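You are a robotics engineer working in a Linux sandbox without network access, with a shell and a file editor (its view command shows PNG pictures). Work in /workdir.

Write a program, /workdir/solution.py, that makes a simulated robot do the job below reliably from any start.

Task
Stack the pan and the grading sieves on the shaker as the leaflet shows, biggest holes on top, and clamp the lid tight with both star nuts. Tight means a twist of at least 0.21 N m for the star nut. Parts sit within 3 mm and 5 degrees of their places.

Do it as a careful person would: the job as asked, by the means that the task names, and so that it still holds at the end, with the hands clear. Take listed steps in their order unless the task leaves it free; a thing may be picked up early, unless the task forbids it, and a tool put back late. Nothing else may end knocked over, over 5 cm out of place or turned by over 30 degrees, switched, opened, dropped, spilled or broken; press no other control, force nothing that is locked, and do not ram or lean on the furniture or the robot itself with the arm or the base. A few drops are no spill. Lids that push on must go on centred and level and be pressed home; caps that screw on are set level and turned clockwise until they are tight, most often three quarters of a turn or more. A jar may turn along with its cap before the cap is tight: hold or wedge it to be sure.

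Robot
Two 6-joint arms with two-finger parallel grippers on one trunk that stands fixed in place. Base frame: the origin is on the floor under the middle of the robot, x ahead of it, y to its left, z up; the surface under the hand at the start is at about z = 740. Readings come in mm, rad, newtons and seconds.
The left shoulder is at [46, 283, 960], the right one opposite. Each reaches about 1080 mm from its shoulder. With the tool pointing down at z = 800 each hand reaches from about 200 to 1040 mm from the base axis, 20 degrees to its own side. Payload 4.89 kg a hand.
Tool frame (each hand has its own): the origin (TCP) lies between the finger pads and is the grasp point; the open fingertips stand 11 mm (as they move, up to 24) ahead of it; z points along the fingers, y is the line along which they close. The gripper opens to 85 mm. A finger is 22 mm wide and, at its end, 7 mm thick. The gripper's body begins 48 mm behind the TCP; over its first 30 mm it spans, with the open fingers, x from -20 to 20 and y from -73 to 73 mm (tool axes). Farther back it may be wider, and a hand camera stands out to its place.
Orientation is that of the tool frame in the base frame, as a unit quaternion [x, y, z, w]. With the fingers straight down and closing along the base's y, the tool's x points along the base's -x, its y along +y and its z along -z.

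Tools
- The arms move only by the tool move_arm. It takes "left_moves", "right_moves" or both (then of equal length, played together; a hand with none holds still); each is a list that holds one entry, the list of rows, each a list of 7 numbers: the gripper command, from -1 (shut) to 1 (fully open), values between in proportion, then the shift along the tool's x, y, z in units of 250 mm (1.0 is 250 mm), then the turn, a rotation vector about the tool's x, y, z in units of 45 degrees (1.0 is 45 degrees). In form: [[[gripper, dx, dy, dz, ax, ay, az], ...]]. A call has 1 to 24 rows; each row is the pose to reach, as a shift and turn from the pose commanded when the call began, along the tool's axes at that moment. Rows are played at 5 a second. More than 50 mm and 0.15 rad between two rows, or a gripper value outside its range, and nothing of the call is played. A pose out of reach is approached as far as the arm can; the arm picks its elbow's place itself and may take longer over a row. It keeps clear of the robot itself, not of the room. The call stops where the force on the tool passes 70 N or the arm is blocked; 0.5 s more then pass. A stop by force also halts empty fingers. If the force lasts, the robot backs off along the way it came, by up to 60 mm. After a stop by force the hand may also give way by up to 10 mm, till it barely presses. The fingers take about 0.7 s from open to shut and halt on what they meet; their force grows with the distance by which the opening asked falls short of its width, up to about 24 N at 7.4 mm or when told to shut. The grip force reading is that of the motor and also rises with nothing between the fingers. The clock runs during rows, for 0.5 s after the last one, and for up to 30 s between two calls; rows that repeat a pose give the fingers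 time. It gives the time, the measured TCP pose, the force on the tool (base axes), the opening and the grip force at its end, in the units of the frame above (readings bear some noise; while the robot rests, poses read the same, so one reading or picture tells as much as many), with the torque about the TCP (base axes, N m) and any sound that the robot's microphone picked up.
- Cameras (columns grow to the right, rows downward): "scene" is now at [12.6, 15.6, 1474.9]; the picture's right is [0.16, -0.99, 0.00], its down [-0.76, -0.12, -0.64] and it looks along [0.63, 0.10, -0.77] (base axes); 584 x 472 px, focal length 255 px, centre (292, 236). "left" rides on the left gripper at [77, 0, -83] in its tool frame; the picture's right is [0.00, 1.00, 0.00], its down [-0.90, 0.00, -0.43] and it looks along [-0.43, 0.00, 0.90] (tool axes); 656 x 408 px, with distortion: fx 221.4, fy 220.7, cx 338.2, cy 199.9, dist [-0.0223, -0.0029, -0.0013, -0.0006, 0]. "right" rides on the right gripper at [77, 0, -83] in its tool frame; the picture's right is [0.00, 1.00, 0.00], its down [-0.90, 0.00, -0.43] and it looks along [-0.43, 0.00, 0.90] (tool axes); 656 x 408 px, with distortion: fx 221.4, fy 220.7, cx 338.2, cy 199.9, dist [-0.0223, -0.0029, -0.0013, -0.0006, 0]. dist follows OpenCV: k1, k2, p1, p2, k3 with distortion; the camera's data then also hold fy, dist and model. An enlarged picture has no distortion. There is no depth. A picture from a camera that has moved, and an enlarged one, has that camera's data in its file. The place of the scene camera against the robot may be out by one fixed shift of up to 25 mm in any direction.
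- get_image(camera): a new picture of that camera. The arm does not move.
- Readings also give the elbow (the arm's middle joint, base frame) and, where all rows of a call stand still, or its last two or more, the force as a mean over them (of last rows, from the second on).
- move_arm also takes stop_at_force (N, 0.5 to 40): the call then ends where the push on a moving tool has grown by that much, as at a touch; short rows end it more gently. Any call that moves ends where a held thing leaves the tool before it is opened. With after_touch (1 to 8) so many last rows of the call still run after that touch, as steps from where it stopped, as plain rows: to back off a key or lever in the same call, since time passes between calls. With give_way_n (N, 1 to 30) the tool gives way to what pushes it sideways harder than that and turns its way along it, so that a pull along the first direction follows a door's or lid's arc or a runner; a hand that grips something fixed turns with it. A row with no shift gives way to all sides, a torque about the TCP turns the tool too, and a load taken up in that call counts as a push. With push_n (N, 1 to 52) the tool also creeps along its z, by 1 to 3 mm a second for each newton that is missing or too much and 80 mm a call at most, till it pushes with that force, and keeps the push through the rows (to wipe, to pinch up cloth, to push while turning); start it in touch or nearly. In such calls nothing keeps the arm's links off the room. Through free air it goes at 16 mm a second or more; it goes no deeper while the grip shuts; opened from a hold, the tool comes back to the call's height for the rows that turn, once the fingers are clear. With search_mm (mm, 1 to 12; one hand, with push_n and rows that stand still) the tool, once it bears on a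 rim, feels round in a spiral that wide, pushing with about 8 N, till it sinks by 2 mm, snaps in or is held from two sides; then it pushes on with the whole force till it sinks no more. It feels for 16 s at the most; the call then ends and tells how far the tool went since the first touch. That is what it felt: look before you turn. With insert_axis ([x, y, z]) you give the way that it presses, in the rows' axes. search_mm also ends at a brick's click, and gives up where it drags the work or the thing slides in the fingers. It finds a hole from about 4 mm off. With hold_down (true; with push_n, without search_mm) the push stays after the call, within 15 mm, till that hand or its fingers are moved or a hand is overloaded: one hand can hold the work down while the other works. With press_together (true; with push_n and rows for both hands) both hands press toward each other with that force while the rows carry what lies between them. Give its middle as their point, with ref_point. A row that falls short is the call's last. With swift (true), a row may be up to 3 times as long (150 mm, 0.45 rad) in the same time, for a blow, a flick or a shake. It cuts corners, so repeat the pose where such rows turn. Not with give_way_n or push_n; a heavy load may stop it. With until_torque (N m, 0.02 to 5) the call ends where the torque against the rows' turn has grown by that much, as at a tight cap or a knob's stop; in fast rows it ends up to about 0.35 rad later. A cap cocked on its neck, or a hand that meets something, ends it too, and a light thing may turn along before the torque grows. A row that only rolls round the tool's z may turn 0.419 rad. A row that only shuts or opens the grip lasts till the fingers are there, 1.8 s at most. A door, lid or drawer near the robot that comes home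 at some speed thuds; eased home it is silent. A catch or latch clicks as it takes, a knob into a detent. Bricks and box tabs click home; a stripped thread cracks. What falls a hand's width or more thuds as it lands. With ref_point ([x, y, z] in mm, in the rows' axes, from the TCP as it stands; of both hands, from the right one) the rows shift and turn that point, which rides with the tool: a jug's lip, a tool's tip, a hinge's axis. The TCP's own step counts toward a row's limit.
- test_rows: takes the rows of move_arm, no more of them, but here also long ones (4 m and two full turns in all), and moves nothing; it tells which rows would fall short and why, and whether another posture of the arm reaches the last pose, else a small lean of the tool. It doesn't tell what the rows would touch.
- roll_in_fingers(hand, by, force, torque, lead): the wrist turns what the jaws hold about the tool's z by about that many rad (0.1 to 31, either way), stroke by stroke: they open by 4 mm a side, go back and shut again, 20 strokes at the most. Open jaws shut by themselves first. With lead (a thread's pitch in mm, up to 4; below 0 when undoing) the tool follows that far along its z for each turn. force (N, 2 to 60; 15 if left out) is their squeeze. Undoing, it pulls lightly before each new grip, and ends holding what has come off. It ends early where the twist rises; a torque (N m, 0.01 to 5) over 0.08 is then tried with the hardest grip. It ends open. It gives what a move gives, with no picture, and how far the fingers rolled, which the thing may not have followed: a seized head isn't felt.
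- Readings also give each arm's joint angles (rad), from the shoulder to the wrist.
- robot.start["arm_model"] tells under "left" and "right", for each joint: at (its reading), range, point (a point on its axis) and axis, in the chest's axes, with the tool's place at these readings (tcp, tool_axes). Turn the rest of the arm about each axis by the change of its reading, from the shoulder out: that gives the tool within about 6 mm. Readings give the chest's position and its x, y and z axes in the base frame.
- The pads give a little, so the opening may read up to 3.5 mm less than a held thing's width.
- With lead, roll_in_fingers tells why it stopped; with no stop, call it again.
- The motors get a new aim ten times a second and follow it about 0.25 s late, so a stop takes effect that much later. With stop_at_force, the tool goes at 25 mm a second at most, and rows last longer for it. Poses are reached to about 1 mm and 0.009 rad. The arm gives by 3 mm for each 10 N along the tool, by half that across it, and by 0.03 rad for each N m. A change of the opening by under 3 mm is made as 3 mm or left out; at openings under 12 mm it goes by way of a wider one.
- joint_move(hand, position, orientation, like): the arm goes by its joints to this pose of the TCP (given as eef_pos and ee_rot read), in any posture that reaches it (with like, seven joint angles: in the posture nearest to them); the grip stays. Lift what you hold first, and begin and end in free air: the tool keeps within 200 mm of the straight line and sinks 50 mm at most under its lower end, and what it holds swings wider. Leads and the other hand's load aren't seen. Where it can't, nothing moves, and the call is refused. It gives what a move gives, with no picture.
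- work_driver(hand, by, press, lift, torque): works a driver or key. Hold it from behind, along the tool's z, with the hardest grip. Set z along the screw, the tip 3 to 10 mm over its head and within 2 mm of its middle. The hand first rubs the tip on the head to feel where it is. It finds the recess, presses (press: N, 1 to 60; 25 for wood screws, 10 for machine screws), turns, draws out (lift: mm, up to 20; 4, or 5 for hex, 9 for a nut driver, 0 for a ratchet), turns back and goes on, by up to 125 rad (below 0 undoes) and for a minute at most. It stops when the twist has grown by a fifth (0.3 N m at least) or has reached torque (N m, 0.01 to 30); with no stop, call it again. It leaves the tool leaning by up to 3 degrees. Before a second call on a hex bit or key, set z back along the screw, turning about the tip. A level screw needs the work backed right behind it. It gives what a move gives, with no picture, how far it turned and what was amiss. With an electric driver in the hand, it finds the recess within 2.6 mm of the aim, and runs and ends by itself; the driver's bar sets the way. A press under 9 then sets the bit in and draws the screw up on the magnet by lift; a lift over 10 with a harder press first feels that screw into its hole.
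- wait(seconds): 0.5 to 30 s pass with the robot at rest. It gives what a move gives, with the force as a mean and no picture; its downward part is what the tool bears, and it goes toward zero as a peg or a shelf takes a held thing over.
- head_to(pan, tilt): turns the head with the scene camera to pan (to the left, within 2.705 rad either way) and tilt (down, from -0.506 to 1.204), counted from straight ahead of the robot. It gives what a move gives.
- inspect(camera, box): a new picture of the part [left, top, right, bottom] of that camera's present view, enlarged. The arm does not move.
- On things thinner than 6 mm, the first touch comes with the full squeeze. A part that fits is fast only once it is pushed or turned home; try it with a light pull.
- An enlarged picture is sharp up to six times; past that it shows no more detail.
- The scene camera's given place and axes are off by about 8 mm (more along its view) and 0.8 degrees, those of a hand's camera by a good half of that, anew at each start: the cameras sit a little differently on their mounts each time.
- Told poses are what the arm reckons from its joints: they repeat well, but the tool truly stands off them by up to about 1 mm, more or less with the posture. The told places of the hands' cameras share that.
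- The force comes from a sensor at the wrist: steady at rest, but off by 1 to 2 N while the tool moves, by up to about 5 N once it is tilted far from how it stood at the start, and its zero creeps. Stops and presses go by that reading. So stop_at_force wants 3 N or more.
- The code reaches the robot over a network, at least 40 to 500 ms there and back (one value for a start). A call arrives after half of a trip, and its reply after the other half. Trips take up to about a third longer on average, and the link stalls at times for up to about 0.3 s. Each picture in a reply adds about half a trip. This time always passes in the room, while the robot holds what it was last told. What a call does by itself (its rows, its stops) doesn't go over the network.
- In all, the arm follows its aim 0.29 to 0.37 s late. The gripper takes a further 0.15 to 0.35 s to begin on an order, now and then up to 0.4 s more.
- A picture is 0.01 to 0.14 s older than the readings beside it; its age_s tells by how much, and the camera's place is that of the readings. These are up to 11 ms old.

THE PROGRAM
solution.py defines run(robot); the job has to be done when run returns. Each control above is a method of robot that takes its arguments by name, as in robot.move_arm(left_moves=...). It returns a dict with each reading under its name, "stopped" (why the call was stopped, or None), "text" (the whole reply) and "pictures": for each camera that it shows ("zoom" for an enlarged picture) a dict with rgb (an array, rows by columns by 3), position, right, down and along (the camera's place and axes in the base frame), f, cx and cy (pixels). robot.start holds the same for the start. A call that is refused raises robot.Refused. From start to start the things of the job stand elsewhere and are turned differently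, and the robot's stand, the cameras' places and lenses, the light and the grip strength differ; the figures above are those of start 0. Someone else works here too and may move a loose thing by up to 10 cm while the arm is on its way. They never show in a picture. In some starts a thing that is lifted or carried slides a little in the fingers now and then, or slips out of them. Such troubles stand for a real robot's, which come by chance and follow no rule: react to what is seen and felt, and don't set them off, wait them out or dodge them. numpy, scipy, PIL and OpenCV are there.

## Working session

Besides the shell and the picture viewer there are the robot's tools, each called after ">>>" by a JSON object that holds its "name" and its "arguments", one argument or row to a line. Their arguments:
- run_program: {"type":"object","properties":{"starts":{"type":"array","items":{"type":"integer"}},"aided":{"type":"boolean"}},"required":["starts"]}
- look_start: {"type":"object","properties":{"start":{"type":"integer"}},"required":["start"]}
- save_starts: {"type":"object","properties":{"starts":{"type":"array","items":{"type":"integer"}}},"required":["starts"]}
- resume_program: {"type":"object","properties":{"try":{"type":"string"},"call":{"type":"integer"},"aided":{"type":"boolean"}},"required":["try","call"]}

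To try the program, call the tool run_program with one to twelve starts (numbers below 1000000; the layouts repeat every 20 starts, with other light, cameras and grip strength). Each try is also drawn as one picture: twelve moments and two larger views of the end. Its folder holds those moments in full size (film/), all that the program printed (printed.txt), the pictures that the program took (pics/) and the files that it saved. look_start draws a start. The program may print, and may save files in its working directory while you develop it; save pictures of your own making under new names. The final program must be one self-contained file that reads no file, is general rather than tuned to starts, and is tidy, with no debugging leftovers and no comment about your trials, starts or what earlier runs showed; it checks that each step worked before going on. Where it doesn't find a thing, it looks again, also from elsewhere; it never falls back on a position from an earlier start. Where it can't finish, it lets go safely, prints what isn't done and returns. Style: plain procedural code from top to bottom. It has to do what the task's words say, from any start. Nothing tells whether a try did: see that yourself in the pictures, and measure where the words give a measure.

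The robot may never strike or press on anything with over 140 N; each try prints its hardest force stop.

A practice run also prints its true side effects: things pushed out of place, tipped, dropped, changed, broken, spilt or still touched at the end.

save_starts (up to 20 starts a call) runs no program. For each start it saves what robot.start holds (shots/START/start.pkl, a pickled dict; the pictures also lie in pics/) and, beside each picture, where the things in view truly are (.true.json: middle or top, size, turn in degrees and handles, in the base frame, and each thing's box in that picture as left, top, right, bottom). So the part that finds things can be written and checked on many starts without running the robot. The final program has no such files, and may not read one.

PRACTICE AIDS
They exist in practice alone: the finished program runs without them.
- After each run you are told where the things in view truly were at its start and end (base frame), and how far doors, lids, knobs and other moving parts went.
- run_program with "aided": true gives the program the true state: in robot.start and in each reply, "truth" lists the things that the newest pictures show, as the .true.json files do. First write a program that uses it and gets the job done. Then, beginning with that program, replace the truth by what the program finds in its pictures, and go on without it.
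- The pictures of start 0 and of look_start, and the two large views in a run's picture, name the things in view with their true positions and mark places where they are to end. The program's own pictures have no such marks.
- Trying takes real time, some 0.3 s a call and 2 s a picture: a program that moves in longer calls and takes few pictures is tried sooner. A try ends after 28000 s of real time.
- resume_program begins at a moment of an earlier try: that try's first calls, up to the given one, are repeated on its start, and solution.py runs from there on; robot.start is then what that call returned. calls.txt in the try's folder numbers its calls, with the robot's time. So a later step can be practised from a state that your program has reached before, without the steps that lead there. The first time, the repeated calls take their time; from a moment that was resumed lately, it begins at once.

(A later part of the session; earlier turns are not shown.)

```bash
cd /workdir; ls; ls runs | tail -20; wc -l src/*.py; cat src/10_head.py src/20_geom.py
```

```text
__pycache__
build.sh
dev
mont.py
pics
runs
shots
solution.py
src
start0
013_start10
013_start12
013_start13
013_start14
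013_start2
013_start3
013_start4
013_start5
013_start6
013_start7
013_start8
013_start9
014_start15
014_start16
014_start17
014_start18
014_start19
014_start20
014_start22
014_start26
   53 src/10_head.py
   55 src/20_geom.py
  198 src/30_vision.py
   70 src/35_spot.py
  164 src/40_room.py
   57 src/50_move.py
  249 src/60_look.py
  263 src/70_handle.py
  138 src/80_nuts.py
   50 src/90_run.py
 1297 total
"""Stack the pan and the sieves on the shaker, put the lid on and clamp it with both star nuts.

Lengths are in mm, angles in rad, poses are 4 x 4 matrices. A part's own frame lies at the
middle of its underside with z up. The shaker's frame lies on its deck at the middle of the
seat ring, with the posts on its y axis and x pointing away from the robot.
"""
import cv2
import numpy as np
from scipy import ndimage
from scipy.optimize import least_squares
from scipy.sparse.csgraph import dijkstra
from scipy.spatial.transform import Rotation

DEG = np.pi / 180

# The leaflet's order from the bottom up: the pan, then holes of 5.6, 6.0, 6.3, 6.7 and 7.1 mm.
STACK = ("pan", "blue sieve", "green sieve", "yellow sieve", "red sieve", "black sieve", "lid")
NUTS = ("first nut", "second nut")
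POSTS = {"left post": 1, "right post": -1}

# Sizes of the things.
TABLE_Z = 740.0
DECK_HEIGHT, DECK_HALF = 44.0, (67.0, 92.0)
SEAT_RADII, SEAT_HEIGHT = (49.1, 56.1), 6.0
POST_Y, POST_HEIGHT, POST_RADIUS, POST_TIP_RADIUS = 70.0, 201.0, 4.0, 3.0
RIM_RADII, SIEVE_HEIGHT, STACK_STEP, LEDGE = (48.8, 51.6), 34.0, 28.0, 8.0
BAR_HALF, BAR_TOP, HOLE_RADIUS, LID_RADIUS, DISC_TOP = (85.0, 14.0), 17.0, 4.75, 52.0, 9.0
NUT_HEIGHT, NUT_LEAD_IN, THREAD_PITCH = 20.0, 8.0, 1.25

# How each part is handled.
#   blocks   cover it: (half length, half width, rounding, top)
#   grip     the TCP's place in it, which repeats `spins` times round its axis
#   opening  of the fingers around it;  widths  the range that they read when they hold it
#   engages  how far over its seat it first meets what it goes on
#   slides   how far it may shift and turn in the fingers, along and about the tool's axes
SIEVE = {"blocks": ((0, 0, 52, 34),), "grip": (0, 50, 35), "spins": 24, "opening": 26, "widths": (1.5, 9),
         "engages": 6, "slides": (3, 0.5, 4, 0.03, 0.12, 0.03)}
LID = {"blocks": ((0, 0, 52, 9), (85, 14, 0, 17), (0, 0, 12, 41)), "grip": (0, 0, 35), "spins": 2,
       "opening": 46, "widths": (20, 33), "engages": 24, "slides": (3, 0.5, 3, 0.03, 0.1, 0.05)}
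NUT = {"blocks": ((0, 0, 16, 20),), "grip": (0, 0, 27), "spins": 12, "opening": 44, "widths": (23, 35),
       "engages": NUT_LEAD_IN, "slides": (3, 0.5, 3, 0.03, 0.1, 0.3)}
PARTS = {**dict.fromkeys(STACK, SIEVE), "lid": LID, **dict.fromkeys(NUTS, NUT)}

# Twists of a nut in N m: it has met the lid, what the task asks, what it is tightened to.
SNUG, TIGHT, TIGHTEN_TO = 0.12, 0.21, 0.32

# Sizes of the arms.
ARMS, OTHER = {"left": 1, "right": -1}, {"left": "right", "right": "left"}
SHOULDER = (60.0, 420.0, 960.0)
UPPER_ARM, FOREARM, WRIST_LINK, WRIST_OFFSET, HAND_LENGTH = 425.0, 392.0, 100.0, 134.0, 242.0
ROLL_LIMIT = 168 * DEG
ROW_SHIFT, ROW_TURN, ROW_ROLL = 46.0, 0.135, 0.41
MARGIN = 20.0


# ---------------------------------------------------------------- poses

def pose(shift=(0, 0, 0), turn=(0, 0, 0)):
    """Pose, or stack of poses, from a shift and a rotation vector."""
    shift, turn = np.broadcast_arrays(np.array(shift, float), np.array(turn, float))
    matrix = np.zeros(shift.shape[:-1] + (4, 4))
    matrix[..., :3, :3] = Rotation.from_rotvec(turn.reshape(-1, 3).copy()).as_matrix().reshape(turn.shape + (3,))
    matrix[..., :3, 3] = shift
    matrix[..., 3, 3] = 1
    return matrix


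def placed(frame, points):
    """Points (N x 3) of a frame, or of each of a stack of frames, in the base frame."""
    return np.asarray(points, float) @ np.swapaxes(frame[..., :3, :3], -1, -2) + frame[..., None, :3, 3]


def relative(frame, other):
    return np.linalg.inv(frame) @ other


def raised(frame, height):
    return pose((0, 0, height)) @ frame


def spun(frame, angle):
    return frame @ pose(turn=np.multiply.outer(angle, (0, 0, 1)))


def tilt_of(frame):
    return np.arccos(np.clip(frame[..., 2, 2], -1, 1))


def wrapped(angle):
    return (angle + np.pi) % (2 * np.pi) - np.pi


def length(vectors):
    return np.linalg.norm(vectors, axis=-1)


def unit(vectors):
    return vectors / np.maximum(length(vectors), 1e-9)[..., None]


def lean_to(up):
    """The level rotation vector that leans the base's z to the unit vector up."""
    return unit(np.cross((0, 0, 1), up)) * np.arccos(np.clip(up[..., 2:], -1, 1))


def yaw_of(frame):
    """The turn about z that is left of a pose once its lean is taken out."""
    return np.arctan2(frame[..., 1, 0] - frame[..., 0, 1], frame[..., 0, 0] + frame[..., 1, 1])
```

```bash
cd /workdir; cat src/30_vision.py src/35_spot.py
```

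```text
# ---------------------------------------------------------------- pictures

def told_camera(picture):
    axes = np.column_stack([picture["right"], picture["down"], picture["along"]])
    return pose(picture["position"], Rotation.from_matrix(axes).as_rotvec())


def make_view(picture, camera):
    return {"rgb": np.ascontiguousarray(picture["rgb"], np.uint8), "camera": camera,
            "focal": np.array([picture["f"], picture.get("fy", picture["f"])]),
            "centre": np.array([picture["cx"], picture["cy"]]) - 0.5,
            "dist": picture.get("dist"), "edges": {}}


def project(view, points):
    """Pixels of points in the base frame; far outside the picture for points out of sight."""
    local = (points - view["camera"][:3, 3]) @ view["camera"][:3, :3]
    flat = local[..., :2] / np.maximum(local[..., 2:], 1e-3)
    if view["dist"] is not None:
        k1, k2, p1, p2, k3 = view["dist"]
        x, y = flat[..., 0], flat[..., 1]
        r2 = x * x + y * y
        gain = 1 + r2 * (k1 + r2 * (k2 + r2 * k3))
        bent = np.stack([x * gain + 2 * p1 * x * y + p2 * (r2 + 2 * x * x),
                         y * gain + 2 * p2 * x * y + p1 * (r2 + 2 * y * y)], -1)
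        flat = np.where(r2[..., None] < 5, bent, flat)
    return flat * view["focal"] + view["centre"]


def in_picture(view, pixels, border=0):
    size = np.array(view["rgb"].shape[1::-1]) - 1
    return ((pixels >= border) & (pixels <= size - border)).all(-1)


def sample(image, pixels):
    grid = np.clip(pixels, -9, 9999).astype(np.float32).reshape(-1, pixels.shape[-2], 2)
    values = cv2.remap(image, grid, None, cv2.INTER_LINEAR)
    return values.reshape(pixels.shape[:-1] + image.shape[2:])


def pixels_per_mm(view, point):
    return view["focal"][0] / max((point - view["camera"][:3, 3]) @ view["camera"][:3, 2], 20)


def behind_hand(view, points):
    """Which of the points the fingers or the gripper's body hide from the hand's camera."""
    hidden = np.zeros(points.shape[:-1], bool)
    if "tool" not in view:
        return hidden
    local = (points - view["tool"][:3, 3]) @ view["tool"][:3, :3]
    eye = relative(view["tool"], view["camera"])[:3, 3]
    for x, tips in ((19, -12), (12, 25), (0, 25), (-12, 25)):
        share = (eye[0] - x) / np.maximum(eye[0] - local[..., 0], 1e-6)
        crossing = eye + share[..., None] * (local - eye)
        outward, z = np.abs(crossing[..., 1]) - view["width"] / 2, crossing[..., 2]
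        finger = (z < tips) & (outward > -1) & (outward < 9 + 0.55 * (25 - z))
        hidden |= (share < 1) & (finger | (z < -49))
    return hidden


def edge_field(view, blur):
    """Per pixel: the colour gradient's doubled direction, faded out where it is weak, and its size."""
    if blur not in view["edges"]:
        smooth = cv2.GaussianBlur(np.sqrt(view["rgb"].astype(np.float32) + 8), (0, 0), blur)
        gx, gy = cv2.Sobel(smooth, -1, 1, 0), cv2.Sobel(smooth, -1, 0, 1)
        xx, yy, xy = (gx * gx).sum(2), (gy * gy).sum(2), (gx * gy).sum(2)
        size = np.sqrt(xx + yy) + 1e-6
        fade = 1 / (size * (size + 2.5 * np.median(size)))
        view["edges"][blur] = np.dstack([(xx - yy) * fade, 2 * xy * fade, size])
    return view["edges"][blur]


def edge_match(field, normals):
    """From -1 to 1: how well sampled edges run across the given normals."""
    nx, ny = normals[..., 0], normals[..., 1]
    return field[..., 0] * (nx * nx - ny * ny) + field[..., 1] * 2 * nx * ny


# ---------------------------------------------------------------- outlines and their fit
# An outline is an array N x 2 x 3: points on a part's edges, each with a near neighbour.

def circle(radius, z, count, middle=(0, 0), lobes=0.0):
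    angle = np.linspace(0, 2 * np.pi, count, endpoint=False)[:, None] + (0, 0.002)
    radius = radius * (1 + lobes * np.cos(6 * angle))
    return np.stack([middle[0] + radius * np.cos(angle), middle[1] + radius * np.sin(angle),
                     np.full_like(angle, z)], -1)


def rectangle(half, z, spacing):
    corners = np.array([(x * half[0], y * half[1], z) for x, y in ((1, 1), (-1, 1), (-1, -1), (1, -1))])
    sides = []
    for first, last in zip(corners, np.roll(corners, -1, 0)):
        share = np.linspace(0.07, 0.93, max(12, int(length(last - first) / spacing)))[:, None] + (0, 0.001)
        sides.append(first + share[..., None] * (last - first))
    return np.concatenate(sides)


def outline_of(name, eye):
    """The edges of a thing that show from the point eye, given in the thing's frame."""
    if name == "shaker":
        rings = [circle(radius, SEAT_HEIGHT, 120) for radius in SEAT_RADII]
        for ring, outward in zip(rings, (-1, 1)):
            wall_shows = outward * ((eye[:2] - ring[:, 0, :2]) * ring[:, 0, :2]).sum(1) > 0
            ring[wall_shows, :, 2] = 0
        return np.concatenate(rings)
    if name == "post":
        across = POST_RADIUS * unit(np.array([-eye[1], eye[0], 0]))
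        axis = (np.linspace(-22, -4, 14)[:, None] + (0, 0.01))[..., None] * (0, 0, 1)
        return np.concatenate([circle(POST_TIP_RADIUS, 0, 48), axis + across, axis - across])
    if name == "lid":
        disc = circle(LID_RADIUS, DISC_TOP, 70)
        holes = [circle(HOLE_RADIUS, BAR_TOP, 30, (x, 0)) for x in (POST_Y, -POST_Y)]
        return np.concatenate([rectangle(BAR_HALF, BAR_TOP, 4), disc[np.abs(disc[:, 0, 1]) > 20]] + holes)
    if name in NUTS:
        return np.concatenate([circle(13.55, NUT_HEIGHT, 132, lobes=0.07),
                               circle(3.97, NUT_HEIGHT, 66, lobes=0.07)])
    ledge = circle(RIM_RADII[0], LEDGE, 70)
    at_rim = ledge[:, 0] + (eye - ledge[:, 0]) * (SIEVE_HEIGHT - LEDGE) / max(eye[2] - LEDGE, 1)
    rims = [circle(radius, SIEVE_HEIGHT, 110) for radius in RIM_RADII]
    return np.concatenate(rims + [ledge[length(at_rim[:, :2]) < RIM_RADII[0] - 2]])


def drawn(view, outline, frame):
    """Pixels and unit normals of an outline at a pose, or at each of a stack of poses."""
    pixels = project(view, placed(frame, outline[:, 0]))
    along = unit(project(view, placed(frame, outline[:, 1])) - pixels)
    return pixels, along[..., ::-1] * (1, -1)


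def unhidden(view, outline, frame):
    points = placed(frame, outline[:, 0])
    return outline[in_picture(view, project(view, points), 4) & ~behind_hand(view, points)]


def nearest_edges(view, pixels, normals, reach):
    """The best edge within reach pixels along each normal, and which points have one."""
    steps = np.linspace(-reach, reach, int(8 * reach) + 1)
    field = sample(edge_field(view, 1.2), pixels[:, None] + steps[:, None] * normals[:, None])
    match = edge_match(field, normals[:, None])
    size = ndimage.gaussian_filter1d(field[..., 2], 2, axis=1, mode="nearest")
    peak = (size == ndimage.maximum_filter1d(size, 3, axis=1)) & (match > 0.3)
    peak[:, [0, -1]] = False
    best = (peak * match * np.exp(-(steps / reach) ** 2)).argmax(1)
    return pixels + steps[best, None] * normals, peak.any(1)


def search_outline(view, outline, frames_at, spread, blurs):
    """Evolve a crowd of parameter sets, from blurred edges to sharp ones; gives the best set."""
    rng = np.random.default_rng(0)
    crowd = rng.normal(size=(4000, 6)) * spread * rng.uniform(0.1, 1.3, (4000, 1))
    for blur in np.repeat(blurs, 4):
        pixels, normals = drawn(view, outline, frames_at(crowd))
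        score = edge_match(sample(edge_field(view, blur), pixels), normals).mean(1)
        score -= 0.003 * ((crowd / spread) ** 2).sum(1)
        elite = crowd[np.argsort(-score)[:40]]
        a, b, c = elite[rng.integers(40, size=(3, 500))]
        children = a + (b - c) * rng.uniform(0, 0.8, (500, 1)) + rng.normal(size=(500, 6)) * spread * 0.02
        crowd = np.vstack([elite, children])
    return elite[0]


def fit_thing(view, name, guess, spread, pivot=None):
    """Pose of a thing near a guess, and the share of its outline that lies on edges.

    spread tells how far it may have shifted along and turned about the axes of pivot.
    """
    outline = outline_of(name, relative(guess, view["camera"])[:3, 3])
    pivot = guess if pivot is None else pivot
    spread, rest = np.maximum(spread, 1e-3), relative(pivot, guess)

    def frames_at(x):
        return pivot @ pose(x[..., :3], x[..., 3:]) @ rest

    shown = unhidden(view, outline, guess)
    if len(shown) < 0.3 * len(outline):
        return guess, 0.0
    coarse = min(0.06 * length(outline[:, 0, :2]).max(), 1.2) * pixels_per_mm(view, guess[:3, 3])
    x = search_outline(view, shown, frames_at, spread, np.geomspace(max(coarse, 1.5), 1.5, 4).round(1))
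    shown = unhidden(view, outline, frames_at(x))
    if len(shown) < 0.3 * len(outline):
        return guess, 0.0
    for reach in (4, 3, 2.5):
        pixels, normals = drawn(view, shown, frames_at(x))
        edges, found = nearest_edges(view, pixels, normals, reach)

        def misfit(x):
            gaps = ((project(view, placed(frames_at(x), shown[:, 0])) - edges) * normals).sum(1)
            return np.concatenate([gaps[found], 1.5 * x / spread])

        x = least_squares(misfit, x, x_scale=spread, loss="soft_l1", f_scale=0.6).x
    return frames_at(x), (np.abs(misfit(x)[:-6]) < 1.3).sum() / len(shown)


def line_of_sight(view, frame):
    """A pose at the frame's origin whose z points to the camera."""
    return pose(frame[:3, 3], lean_to(unit(view["camera"][:3, 3] - frame[:3, 3])))


# ---------------------------------------------------------------- spotting things by colour
# A look is a set of rings around a thing's axis: (colour, height, from radius, to radius, weight).
# A weight below zero counts against the colour; "edge" stands for edges that run along the ring.

LOOKS = {
    "shaker": (("dim", 47, 50, 55, 1), ("edge", 47, 46, 59, 1), ("grey", 47, 0, 42, 1),
               ("dim", 47, 0, 42, -2), ("grey", 47, 61, 66, 2), ("dim", 47, 61, 66, -1)),
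    "pan": (("edge", 34, 48, 54, 1.5), ("grey", 12, 0, 30, 1), ("black", 12, 0, 45, -3),
            ("black", 28, 48, 52, -1.5), ("coloured", 34, 36, 62, -8), ("wood", 12, 68, 80, 0.5)),
    "lid": (("grey", 22, 26, 42, 1), ("black", 34, 0, 9, 1), ("black", 22, 30, 60, -3),
            ("edge", 9, 49, 55, 0.5), ("wood", 22, 68, 80, 0.7)),
    "black sieve": (("black", 22, 48, 52, 1.5), ("edge", 34, 48, 54, 0.5), ("wood", 22, 70, 80, 0.7)),
    **dict.fromkeys(NUTS, (("black", 13, 0, 12, 1), ("dim", 13, 10, 15, 2), ("black", 13, 23, 32, -4),
                           ("edge", 13, 13, 19, 1), ("coloured", 13, 0, 30, -2), ("wood", 13, 23, 40, 0.2))),
    **{colour + " sieve": ((colour, 22, 48, 52, 1), (colour, 22, 0, 22, -1), (colour, 22, 72, 80, -1))
       for colour in ("blue", "green", "yellow", "red")}}


def ramp(values, low, high):
    return np.clip((values - low) / (high - low), 0, 1)


def colours_of(view):
    """Maps from 0 to 1 for each colour, judged against the wood of the table in the same picture."""
    if "colours" not in view:
        logs = np.log(cv2.GaussianBlur(view["rgb"].astype(np.float32), (0, 0), 0.6) + 10)
        a, b = logs[..., 0] - logs[..., 1], logs[..., 1] - logs[..., 2]
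        woody = (np.abs(a - 0.27) < 0.17) & (np.abs(b - 0.52) < 0.25) & (logs[..., 0] > 4.6)
        wood = np.median(logs[woody], 0) if woody.mean() > 0.05 else np.log(np.float32([185, 145, 90]))
        a, b = a - wood[0] + wood[1], b - wood[1] + wood[2]
        maps = {"blue": ramp(a, -0.3, -0.5) * ramp(b, -0.55, -0.75),
                "green": ramp(a, -0.35, -0.55) * ramp(b, -0.35, -0.15),
                "yellow": ramp(b - 1.3 * a, 0.2, 0.55) * ramp(a, -0.35, -0.2),
                "red": ramp(a, 0.45, 0.75)}
        maps["coloured"] = np.clip(sum(maps.values()), 0, 1)
        maps["black"] = ramp(logs.max(2) - wood[0], -0.6, -1.1) * (1 - maps["coloured"])
        maps["dim"] = ramp(logs.max(2) - wood[0], 0.0, -0.5)
        rest = 1 - maps["coloured"] - maps["black"]
        maps["grey"] = rest * ramp(a + b, -0.18, -0.36)
        maps["wood"] = rest - maps["grey"]
        view["colours"] = maps
    return view["colours"]


def spot(view, name, middle, reach):
    """Likely places of a thing within reach of middle and level with it: (score, place), best first."""
    steps = np.arange(-reach - 81, reach + 82, 3.0)
    grid = np.stack(np.broadcast_arrays(middle[0] + steps[:, None], middle[1] + steps, middle[2]), -1)
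    down, across = np.mgrid[-81:82:3, -81:82:3].astype(np.float32)
    radius, doubled = np.hypot(down, across), 2 * np.arctan2(down, across)
    shown = (in_picture(view, project(view, grid)) & ~behind_hand(view, grid)).astype(np.float32)
    score = (np.hypot(steps[:, None], steps) < reach).astype(np.float32)
    pixels = {height: project(view, grid + (0, 0, height)) for height in {ring[1] for ring in LOOKS[name]}}
    for colour, height, inner, outer, weight in LOOKS[name]:
        ring = ((radius >= inner) & (radius <= outer)).astype(np.float32)
        ring /= ring.sum()
        if colour == "edge":
            field = edge_field({"rgb": sample(view["rgb"], pixels[height]), "edges": {}}, 0.7)
            share = (cv2.filter2D(field[..., 0] * shown, -1, ring * np.cos(doubled))
                     + cv2.filter2D(field[..., 1] * shown, -1, ring * np.sin(doubled))) / 0.7
        else:
            share = cv2.filter2D(sample(colours_of(view)[colour], pixels[height]) * shown, -1, ring)
        share = np.clip(share / np.maximum(cv2.filter2D(shown, -1, ring), 0.6), 0.05, 1)
        score *= (share if weight > 0 else 1.05 - share) ** abs(weight)
    score = 0.8 * score + 0.2 * cv2.GaussianBlur(score, (0, 0), 2)
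    peaks = (score == ndimage.maximum_filter(score, 17 if name in NUTS else 45)) & (score > 0.1)
    order = np.argsort(-score[peaks])[:8]
    return list(zip(score[peaks][order], grid[peaks][order]))
```

```bash
cd /workdir; cat src/40_room.py src/50_move.py src/60_look.py
```

```text
# ---------------------------------------------------------------- the arms and the room around them
# A station is a tool pose as six numbers: its place, its lean about x and y, and its yaw.

DOWN = pose(turn=(0, np.pi, 0))


def shoulder_of(arm):
    return np.multiply(SHOULDER, (1, ARMS[arm], 1))


def posture(arm, tools):
    """The arm's joints for tool poses, its heading, its wrist's roll and the reach that it has to spare."""
    shoulder = shoulder_of(arm)
    wrist = tools[..., :3, 3] - HAND_LENGTH * tools[..., :3, 2]
    out = (wrist - shoulder)[..., :2]
    heading = (np.arctan2(out[..., 1], out[..., 0])
               + ARMS[arm] * np.arcsin(np.minimum(WRIST_OFFSET / length(out), 1)))
    across = np.stack([-np.sin(heading), np.cos(heading), 0 * heading], -1)
    link = unit(np.cross(tools[..., :3, 2], across))
    knuckle = wrist - WRIST_LINK * link
    cuff = knuckle + ARMS[arm] * WRIST_OFFSET * across
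    span, along = length(cuff - shoulder)[..., None], unit(cuff - shoulder)
    foot = (UPPER_ARM ** 2 - FOREARM ** 2 + span ** 2) / (2 * span)
    elbow = shoulder + foot * along + np.sqrt(np.maximum(UPPER_ARM ** 2 - foot ** 2, 0)) * np.cross(along, across)
    roll = np.arctan2((link * tools[..., :3, 1]).sum(-1), -(link * tools[..., :3, 0]).sum(-1))
    spare = np.minimum(UPPER_ARM + FOREARM - 2 - span[..., 0], length(out) - 270)
    return {"joints": (wrist, knuckle, cuff, elbow), "heading": heading, "roll": roll,
            "spare": np.minimum(spare, 200 * (ROLL_LIMIT - np.abs(roll)))}


def station_of(arm, tools):
    upright, heading = tools @ DOWN, posture(arm, tools)["heading"]
    yaw = heading + wrapped(yaw_of(upright) - heading)
    return np.concatenate([tools[..., :3, 3], lean_to(upright[..., :3, 2])[..., :2], yaw[..., None]], -1)


def tools_at(stations):
    return spun(pose(stations[..., :3], stations[..., 3:] * (1, 1, 0)), stations[..., 5]) @ DOWN


def rows_between(first, last):
    return np.maximum(length((last - first)[..., :3]) / ROW_SHIFT, length((last - first)[..., 3:]) / ROW_TURN)


def tool_of(job, arm):
    now = job["now"]
    return pose(now[arm + "_eef_pos"], Rotation.from_quat(now[arm + "_ee_rot"]).as_rotvec())


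def parking(arm):
    return tools_at(np.array([390, 480 * ARMS[arm], 1060, 0, 0, 0.0]))


def post_tip(shaker, post):
    return shaker @ pose((0, POSTS[post] * POST_Y, POST_HEIGHT))


def arm_balls(arm, tools, width, held=None):
    """Middles and radii of balls that cover the arm, the hand and what it holds."""
    finger = ((6.5, 3.5, 18, 7), (-6.5, 3.5, 18, 7), (0, 4, 5, 12), (0, 8, -12, 17), (0, 12, -42, 24))
    fingers = [(x, side * (width / 2 + out), z, radius) for side in (1, -1) for x, out, z, radius in finger]
    hand = np.array(fingers + [(0, 0, z, 43) for z in (-85, -115, -145, -175, -205)]
                    + [(77, 0, -88, 24), (60, 0, -125, 26)])
    wrist, knuckle, cuff, elbow = posture(arm, tools)["joints"]
    links = [wrist + share * (knuckle - wrist) for share in (0, 0.4, 0.8, 1.2)]
    links += [knuckle + share * (cuff - knuckle) for share in (0.3, 0.6, 0.9, 1.2)]
    links += [cuff + share * (elbow - cuff) for share in np.linspace(0.1, 1, 9)]
    middles = [placed(tools, hand[:, :3]), np.stack(links, -2)]
    radii = [hand[:, 3], np.full(len(links), 45)]
    if held:
        for half_x, half_y, rounding, _ in PARTS[held["name"]]["blocks"]:
            edge = rectangle((half_x, half_y), DISC_TOP, 20)[::2] if half_x else circle(rounding, 0, 16)
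            middles.append(placed(tools @ held["pose"], edge[:, 0]))
            radii.append(np.zeros(len(edge)))
    return np.concatenate(middles, -2), np.concatenate(radii)


def stack_top(job):
    """Height over the deck of the rim that the next part goes on."""
    return SEAT_HEIGHT + STACK_STEP * sum(name in job["done"] for name in STACK[:-1])


def obstacles(job):
    """Blocks by name, with the frame they stand in.

    The leaflet and the tins stand at the back: a slope shuts that off, as far as the part to fetch allows.
    """
    shaker = job["shaker"]
    foot, head = np.maximum(shaker[0, 3] + (185, 275), job["fetching at"] + 75)
    back = pose((foot, 0, shaker[2, 3] - DECK_HEIGHT), (0, np.arctan2(head - foot, 270), 0))
    found = {"table": (shaker, [(2000, 2000, 0, -DECK_HEIGHT)]),
             "back": (back @ pose((1000, 0, 0)), [(1000, 2000, 0, 3000)]),
             "deck": (shaker, [(*DECK_HALF, 0, 0), (58, 116, 0, 8 - DECK_HEIGHT)]),
             "stack": (shaker, [(0, 0, SEAT_RADII[1], stack_top(job))])}
    found.update({post: (post_tip(shaker, post), [(0, 0, POST_RADIUS, 0)]) for post in POSTS})
    found.update({name: (frame, PARTS[name]["blocks"]) for name, frame in job["things"].items()})
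    return found


def block_gaps(job, points, without=None, floor=0):
    """Distance of points from the nearest obstacle that stands higher than floor."""
    gaps = np.full(points.shape[:-1], np.inf)
    for name, (frame, blocks) in obstacles(job).items():
        blocks = [block for block in blocks if name != without and frame[2, 3] + block[3] > floor]
        if blocks:
            x, y, z = np.moveaxis((points - frame[:3, 3]) @ frame[:3, :3], -1, 0)
            for half_x, half_y, rounding, top in blocks:
                beside = corner_gap(np.abs(x) - half_x, np.abs(y) - half_y) - rounding
                gaps = np.minimum(gaps, corner_gap(beside, z - top))
    return gaps


def corner_gap(a, b):
    return np.hypot(np.maximum(a, 0), np.maximum(b, 0)) + np.minimum(np.maximum(a, b), 0)


def clearance(job, arm, tools, width, held=None, without=None, floor=0):
    """For each tool pose the arm's distance from anything else; far below zero where it cannot reach."""
    middles, radii = arm_balls(arm, tools, width, held)
    others, their_radii = arm_balls(OTHER[arm], parking(OTHER[arm]), 85)
    squares = (middles ** 2).sum(-1)[..., None] + (others ** 2).sum(-1) - 2 * middles @ others.T
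    apart = (np.sqrt(np.abs(squares)) - their_radii).min(-1) - MARGIN
    gaps = (np.minimum(block_gaps(job, middles, without, floor), apart) - radii).min(-1)
    return np.where(posture(arm, tools)["spare"] >= 0, gaps, -999)


def route(job, arm, goal, width):
    """Stations of a short clear way from where the tool is to a goal pose, or None."""
    held, rng = job[arm]["held"], np.random.default_rng(0)
    ends = station_of(arm, np.stack([tool_of(job, arm), goal]))
    end_gaps = clearance(job, arm, tools_at(ends), width, held)
    if end_gaps[1] < 0:
        return None

    def clear(stations):
        eased = np.maximum(end_gaps, -30) - 3 + 2 * rows_between(stations[:, None], ends)
        return clearance(job, arm, tools_at(stations), width, held) >= np.minimum(eased.min(1), MARGIN)

    between = ends[0] + np.linspace(0, 1, 4)[:, None] * (ends[1] - ends[0])
    detours = np.array([(-back, 0, up, 0, 0, 0) for back in (0, 70, 160, 280) for up in (0, 30, 110, 200)])
    scattered = ends[0] + rng.uniform(0, 1, (160, 1)) * (ends[1] - ends[0])
    scattered += rng.normal(size=(160, 6)) * (130, 150, 0, 0.1, 0.1, 0.6) + (-60, 0, 0, 0, 0, 0)
    scattered[:, 2] += rng.exponential(60, 160)
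    nodes = np.vstack([(between[:, None] + detours[1:]).reshape(-1, 6), scattered])
    nodes = np.vstack([ends, nodes[clear(nodes)]])
    costs = rows_between(nodes[:, None], nodes) + 0.004 * length(nodes[:, None, :3] - nodes[:, :3]) + 2
    checked = np.zeros(costs.shape, bool)
    for _ in range(1500):
        totals, before = dijkstra(costs, indices=1, return_predecessors=True)
        if np.isinf(totals[0]):
            break
        way = [0]
        while way[-1] != 1:
            way.append(before[way[-1]])
        for a, b in zip(way, way[1:]):
            count = int(5 * rows_between(nodes[a], nodes[b])) + 3
            if not checked[a, b] and not clear(np.linspace(nodes[a], nodes[b], count)[1:-1]).all():
                costs[a, b] = costs[b, a] = np.inf
            checked[a, b] = checked[b, a] = True
        if np.isfinite(costs[way[:-1], way[1:]]).all():
            return nodes[way]
    return None


# ---------------------------------------------------------------- moving

def send(job, arm, steps, widths, **options):
    """One call with steps from the commanded pose; tells whether it ran to its end."""
    turns = Rotation.from_matrix(steps[:, :3, :3]).as_rotvec()
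    grips = np.broadcast_to(widths, len(steps)) / 42.5 - 1
    return send_rows(job, arm, np.column_stack([grips, steps[:, :3, 3] / 250, turns / (45 * DEG)]), **options)


def send_rows(job, arm, rows, **options):
    job["now"] = job["robot"].move_arm(**{arm + "_moves": [rows.tolist()]}, **options)
    job[arm].update(width=(rows[-1, 0] + 1) * 42.5, parked=False)
    return not job["now"]["stopped"]


def follow(job, arm, stations, width=None, step=ROW_SHIFT, **options):
    """Go through stations in straight lines, resting at each; tells whether nothing stopped the arm."""
    width = job[arm]["width"] if width is None else width
    rows = []
    for first, last in zip(stations, stations[1:]):
        count = int(max(rows_between(first, last), length((last - first)[:3]) / step)) + 1
        rows += [*np.linspace(first, last, count + 1)[1:], last]
    for batch in np.array_split(np.array(rows + rows[-1:]), len(rows) // 24 + 1):
        if not send(job, arm, relative(tool_of(job, arm), tools_at(batch)), width, **options):
            return False
    return True


def straight(job, arm, goal, **options):
    return follow(job, arm, station_of(arm, np.stack([tool_of(job, arm), goal])), **options)


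def set_fingers(job, arm, width):
    send(job, arm, pose(np.zeros((3, 3))), width)


def go_round(job, arm, goal, width=None):
    """Bring the tool to a pose by a clear way; tells whether it arrived."""
    stations = route(job, arm, goal, job["now"][arm + "_width"] if width is None else width)
    if stations is None or not follow(job, arm, stations, width):
        return False
    return length(relative(tool_of(job, arm), goal)[:3, 3]) < 8


def park(job, arm):
    if not job[arm]["parked"]:
        if not (go_round(job, arm, parking(arm)) or go_round(job, arm, parking(arm))):
            raise RuntimeError(f"the {arm} arm cannot get out of the way")
        job[arm]["parked"] = True


def travel(job, arm, goal, width=None):
    """The arms work one at a time: the other one is parked first."""
    park(job, OTHER[arm])
    return go_round(job, arm, goal, width)


# ---------------------------------------------------------------- looking

def take_picture(job, camera, lens, points=None, border=0):
    """A camera's whole picture, or its part around some points enlarged, with a border in mm."""
    if points is not None:
        pixels, size = project(lens, points), np.array(lens["rgb"].shape[1::-1])
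        pad = border * pixels_per_mm(lens, points.mean(0))
        low, high = np.clip(pixels.min(0) - pad, 0, size), np.clip(pixels.max(0) + pad, 0, size)
        if (high - low).min() > 20:
            return job["robot"].inspect(camera=camera, box=[*low.tolist(), *high.tolist()])["pictures"]["zoom"]
    return job["robot"].get_image(camera=camera)["pictures"][camera]


def scene_view(job, points=None, border=0):
    picture = take_picture(job, "scene", job["scene"], points, border)
    return make_view(picture, pose(job["scene shift"]) @ told_camera(picture))


def hand_view(job, arm, points=None, border=0):
    hand = job[arm]
    lens = dict(hand["lens"], camera=tool_of(job, arm) @ hand["mount"] @ hand["correction"])
    picture = take_picture(job, arm, lens, points, border)
    told = pose(-hand["bias"]) @ told_camera(picture)
    return dict(make_view(picture, told @ hand["correction"]), told=told,
                tool=told @ np.linalg.inv(hand["mount"]), width=job["now"][arm + "_width"])


def close_up(job, arm, name, frame, border=12):
    """An enlarged view of a thing that lies at about this pose."""
    return hand_view(job, arm, placed(frame, outline_of(name, np.array([1.0, 0, 200]))[:, 0]), border)


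def go_to_see(job, arm, target, distance, lean, yaw):
    """Point a hand's camera at a target, leaning in from the arm's side, and more so if need be."""
    out = unit((target - shoulder_of(arm)) * (1, 1, 0))
    eye = job[arm]["mount"][:3, 3]
    for more in range(0, 40, 6):
        turn = np.cross(out, (0, 0, 1)) * (lean + more) * DEG
        tool = (spun(pose(target, turn), np.arctan2(out[1], out[0]) + yaw * DEG) @ DOWN
                @ pose(-eye - distance * np.array([-0.2, 0, 0.98])))
        if clearance(job, arm, tool, 30) > 1.5 * MARGIN and posture(arm, tool)["spare"] > 10:
            return travel(job, arm, tool, 30)
    return False


# ---------------------------------------------------------------- the shaker and the cameras' mounts
# Views of the seat ring: distance, lean and yaw in degrees, and whether to picture the table too.

RING_VIEWS = ((400, 20, 0, False), (220, 45, -30, False), (260, 30, -100, False),
              (350, -5, -30, True), (260, 30, 70, False), (360, 0, 150, True))


def find_shaker(job):
    """Rough place of the shaker from the head's camera, which is turned about if it does not show."""
    pan, tilt = job["now"]["head pan, tilt"]
    for turn in (0, 0.5, -0.5):
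        if turn:
            job["now"] = job["robot"].head_to(pan=pan + turn, tilt=tilt)
            job["scene"] = scene_view(job)
        spots = spot(job["scene"], "shaker", (700, 0, TABLE_Z), 600)
        if spots and spots[0][0] > 0.15:
            job["shaker"] = pose(spots[0][1] + (0, 0, DECK_HEIGHT))
            return
    raise RuntimeError("the shaker is not in sight")


def ring_edges(job, view):
    """Points on the seat ring with their edges and normals in a view, or None if it does not show."""
    spots = spot(view, "shaker", job["shaker"][:3, 3] - (0, 0, DECK_HEIGHT), 66)
    if not spots:
        return None
    guess = pose(spots[0][1] + (0, 0, DECK_HEIGHT))
    ring, quality = fit_thing(view, "shaker", guess, (2, 2, 10, 0.015, 0.015, 0.01), line_of_sight(view, guess))
    if quality < 0.55:
        return None
    shown = unhidden(view, outline_of("shaker", relative(ring, view["camera"])[:3, 3]), ring)
    pixels, normals = drawn(view, shown, ring)
    edges, found = nearest_edges(view, pixels, normals, 2.5)
    return {"view": view, "ring": ring, "points": shown[found, 0], "edges": edges[found], "normals": normals[found]}


def deck_yaw(views, middle):
    """The turn at which the deck's four sides lie best on edges of the views."""
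    sides = np.stack([rectangle(np.add(DECK_HALF, more), -1, 100) for more in np.arange(-3, 3.1, 0.25)])
    best = 0.0
    for reach, count, blur in ((90 * DEG, 121, 3.0), (2 * DEG, 81, 1.5)):
        yaws, score = best + np.linspace(-reach, reach, count), 0
        for view in views:
            pixels, normals = drawn(view, sides.reshape(-1, 2, 3), spun(pose(middle), yaws))
            field = sample(edge_field(view, blur), pixels)
            match = edge_match(field, normals) * np.sqrt(field[..., 2])
            score += match.reshape(count, len(sides), 4, -1).mean(3).max(1).sum(1)
        best = yaws[score.argmax()]
    return best


def calibrate(job, arm):
    """Find how the hand's camera sits and where the shaker stands, from views of the seat ring."""
    hand, sights, overviews = job[arm], [], []
    for distance, lean, yaw, overview in RING_VIEWS:
        if go_to_see(job, arm, job["shaker"][:3, 3], distance, lean, ARMS[arm] * yaw):
            sight = ring_edges(job, close_up(job, arm, "shaker", job["shaker"], 35 if sights else 60))
            if sight:
                sights.append(dict(sight, tool=tool_of(job, arm)))
                job["shaker"][:2, 3] = sight["ring"][:2, 3]
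            if overview:
                overviews.append(hand_view(job, arm))
    if len(sights) < 3:
        raise RuntimeError(f"the {arm} hand cannot see the shaker's seat")

    tools, told = np.stack([s["tool"] for s in sights]), np.stack([s["view"]["told"] for s in sights])

    def told_misfit(x):
        gaps = placed(tools, [x[:3]])[:, 0] + x[3:] - told[:, :3, 3]
        return np.concatenate([gaps.ravel(), 0.15 * x[3:]])

    eye, hand["bias"] = least_squares(told_misfit, np.zeros(6)).x.reshape(2, 3)
    hand["mount"] = pose(eye, Rotation.from_matrix(relative(tools, told)[:, :3, :3]).mean().as_rotvec())

    def ring_misfit(x):
        gaps = [x[:3] * 0.1, x[3:6] * 60]
        for sight in sights:
            view = sight["view"]
            view["camera"] = pose(-hand["bias"]) @ view["told"] @ pose(x[:3], x[3:6])
            across = ((project(view, sight["points"] + x[6:]) - sight["edges"]) * sight["normals"]).sum(1)
            gaps.append(across / pixels_per_mm(view, x[6:]))
        return np.concatenate(gaps)

    x = least_squares(ring_misfit, np.concatenate([np.zeros(6), job["shaker"][:3, 3]]),
                      x_scale=np.repeat((1, 0.003, 1), 3), loss="soft_l1", f_scale=0.5).x
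    hand["correction"] = pose(x[:3], x[3:6])
    hand["shaker"] = spun(pose(x[6:]), deck_yaw([sight["view"] for sight in sights], x[6:]))
    job["shaker"] = hand["shaker"].copy()
    for view in overviews:
        view["camera"] = pose(-hand["bias"]) @ view["told"] @ hand["correction"]
    return overviews


# ---------------------------------------------------------------- finding the parts

def table_under(job, place):
    return np.array([place[0], place[1], job["shaker"][2, 3] - DECK_HEIGHT])


def assign(job, sightings, least):
    """Give each thing the best of its sightings (score, name, place) that is free; gives their names.

    Big things choose before the nuts, and things that lie where they lay before those that do not.
    """
    things = job["things"]

    def rank(sighting):
        score, name, place = sighting
        stays = name in things and length(place - things[name][:3, 3]) < 25
        return score + 0.3 * stays + 2 * (name not in NUTS)

    open_names = {name for _, name, _ in sightings}
    taken = {name: frame[:3, 3] for name, frame in things.items()
             if name not in open_names and name not in job["done"]}
    seen = []
    for score, name, place in sorted(sightings, key=rank, reverse=True):
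        crowded = any(length((place - at)[:2]) < (28 if other in NUTS else 55) for other, at in taken.items())
        mistaken = any(length((place - at)[:2]) < 25 for kind, at in job["mistakes"] if kind is LOOKS[name])
        if score > least and name not in seen and not crowded and not mistaken:
            frame = things.get(name, pose())
            things[name] = spun(pose(place), yaw_of(frame))
            taken[name] = place
            seen.append(name)
    for name in open_names.intersection(things).difference(seen):
        if any(length(things[name][:3, 3] - taken[other]) < 25 for other in seen):
            del things[name]
    return seen


def sightings_in(job, views, names, middle, reach):
    return [(score * (1.2 if "tool" in view else 1), name, place) for view in views for name in names
            for score, place in spot(view, name, middle, reach)
            if name in NUTS or np.abs(relative(job["shaker"], pose(place))[:2, 3]).max() > 80]


def scene_views(job):
    """Enlarged views of the table to the left and to the right of the shaker, with both arms parked."""
    for arm in ARMS:
        park(job, arm)
    middle = table_under(job, job["shaker"][:3, 3])
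    return [scene_view(job, middle[None] + (-80, side * 250, 0), 330) for side in (1, -1)]


def survey(job):
    """Locate the shaker with both hands and note where the parts lie."""
    find_shaker(job)
    rough = job["shaker"][:3, 3].copy()
    scenes = scene_views(job)
    overviews = calibrate(job, "left") + calibrate(job, "right")
    job["scene shift"] = (job["shaker"][:3, 3] - rough) * (1, 1, 0)
    for view in scenes + [job["scene"]]:
        view["camera"] = pose(job["scene shift"]) @ view["camera"]
    middle = table_under(job, job["shaker"][:3, 3] - (40, 0, 0))
    assign(job, sightings_in(job, scenes, PARTS, middle, 540) + sightings_in(job, overviews, PARTS, middle, 330), 0.3)
    job["first places"] = np.array([frame[:3, 3] for frame in job["things"].values()] + [middle])


def search(job, name):
    """Look for a missing thing with the head, then with each hand from over the table."""
    job["things"].pop(name, None)
    middle = table_under(job, job["shaker"][:3, 3])
    sightings = sightings_in(job, scene_views(job), [name], middle, 600)
    for ahead, aside in ((60, 120), (0, 330), (-220, 150)):
        for arm, side in ARMS.items():
            if assign(job, sightings, 0.42):
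                return
            target = middle + (ahead, side * aside, 0)
            if go_to_see(job, arm, target, 400, 0, side * 140):
                sightings += sightings_in(job, [hand_view(job, arm)], [name], target, 360)
    if not assign(job, sightings, 0.15):
        raise RuntimeError(f"the {name} cannot be found")


def fit_lying(view, name, guess):
    """Pose of a thing that was spotted at guess: level if that fits, else at any height and lean."""
    if name == "lid":
        turned = spun(guess, np.arange(0, 180, 2) * DEG)
        pixels, normals = drawn(view, rectangle(BAR_HALF, BAR_TOP, 4), turned)
        guess = turned[edge_match(sample(edge_field(view, 5), pixels), normals).mean(1).argmax()]
    spin = 0.3 if name in NUTS else 0.06
    level = fit_thing(view, name, guess, (3, 3, 0.7, 0.005, 0.005, spin))
    if level[1] > 0.7:
        return level
    free = fit_thing(view, name, guess, (6, 6, 20, 0.25, 0.25, spin), line_of_sight(view, raised(guess, 20)))
    return free if free[1] > level[1] + 0.12 else level


def locate(job, arm, name):
    """Look closely for a thing and its neighbours around its last place; tells whether it is there."""
    things = job["things"]
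    last = things[name][:3, 3]
    view, sightings = hand_view(job, arm), []
    for other, frame in things.items():
        at = frame[:3, 3]
        if other not in job["done"] and length(at - last) < 220:
            sightings += [(score, other, place) for score, place in spot(view, other, at, 135)]
    if name not in assign(job, [s for s in sightings if s[0] > 0.4 or s[1] == name], 0.15):
        return False
    frame, quality = fit_lying(close_up(job, arm, name, things[name], 45 if name == "lid" else 15), name, things[name])
    if quality > 0.45:
        things[name] = frame
    return quality > 0.45 or length(things[name][:3, 3] - last) > 30
```

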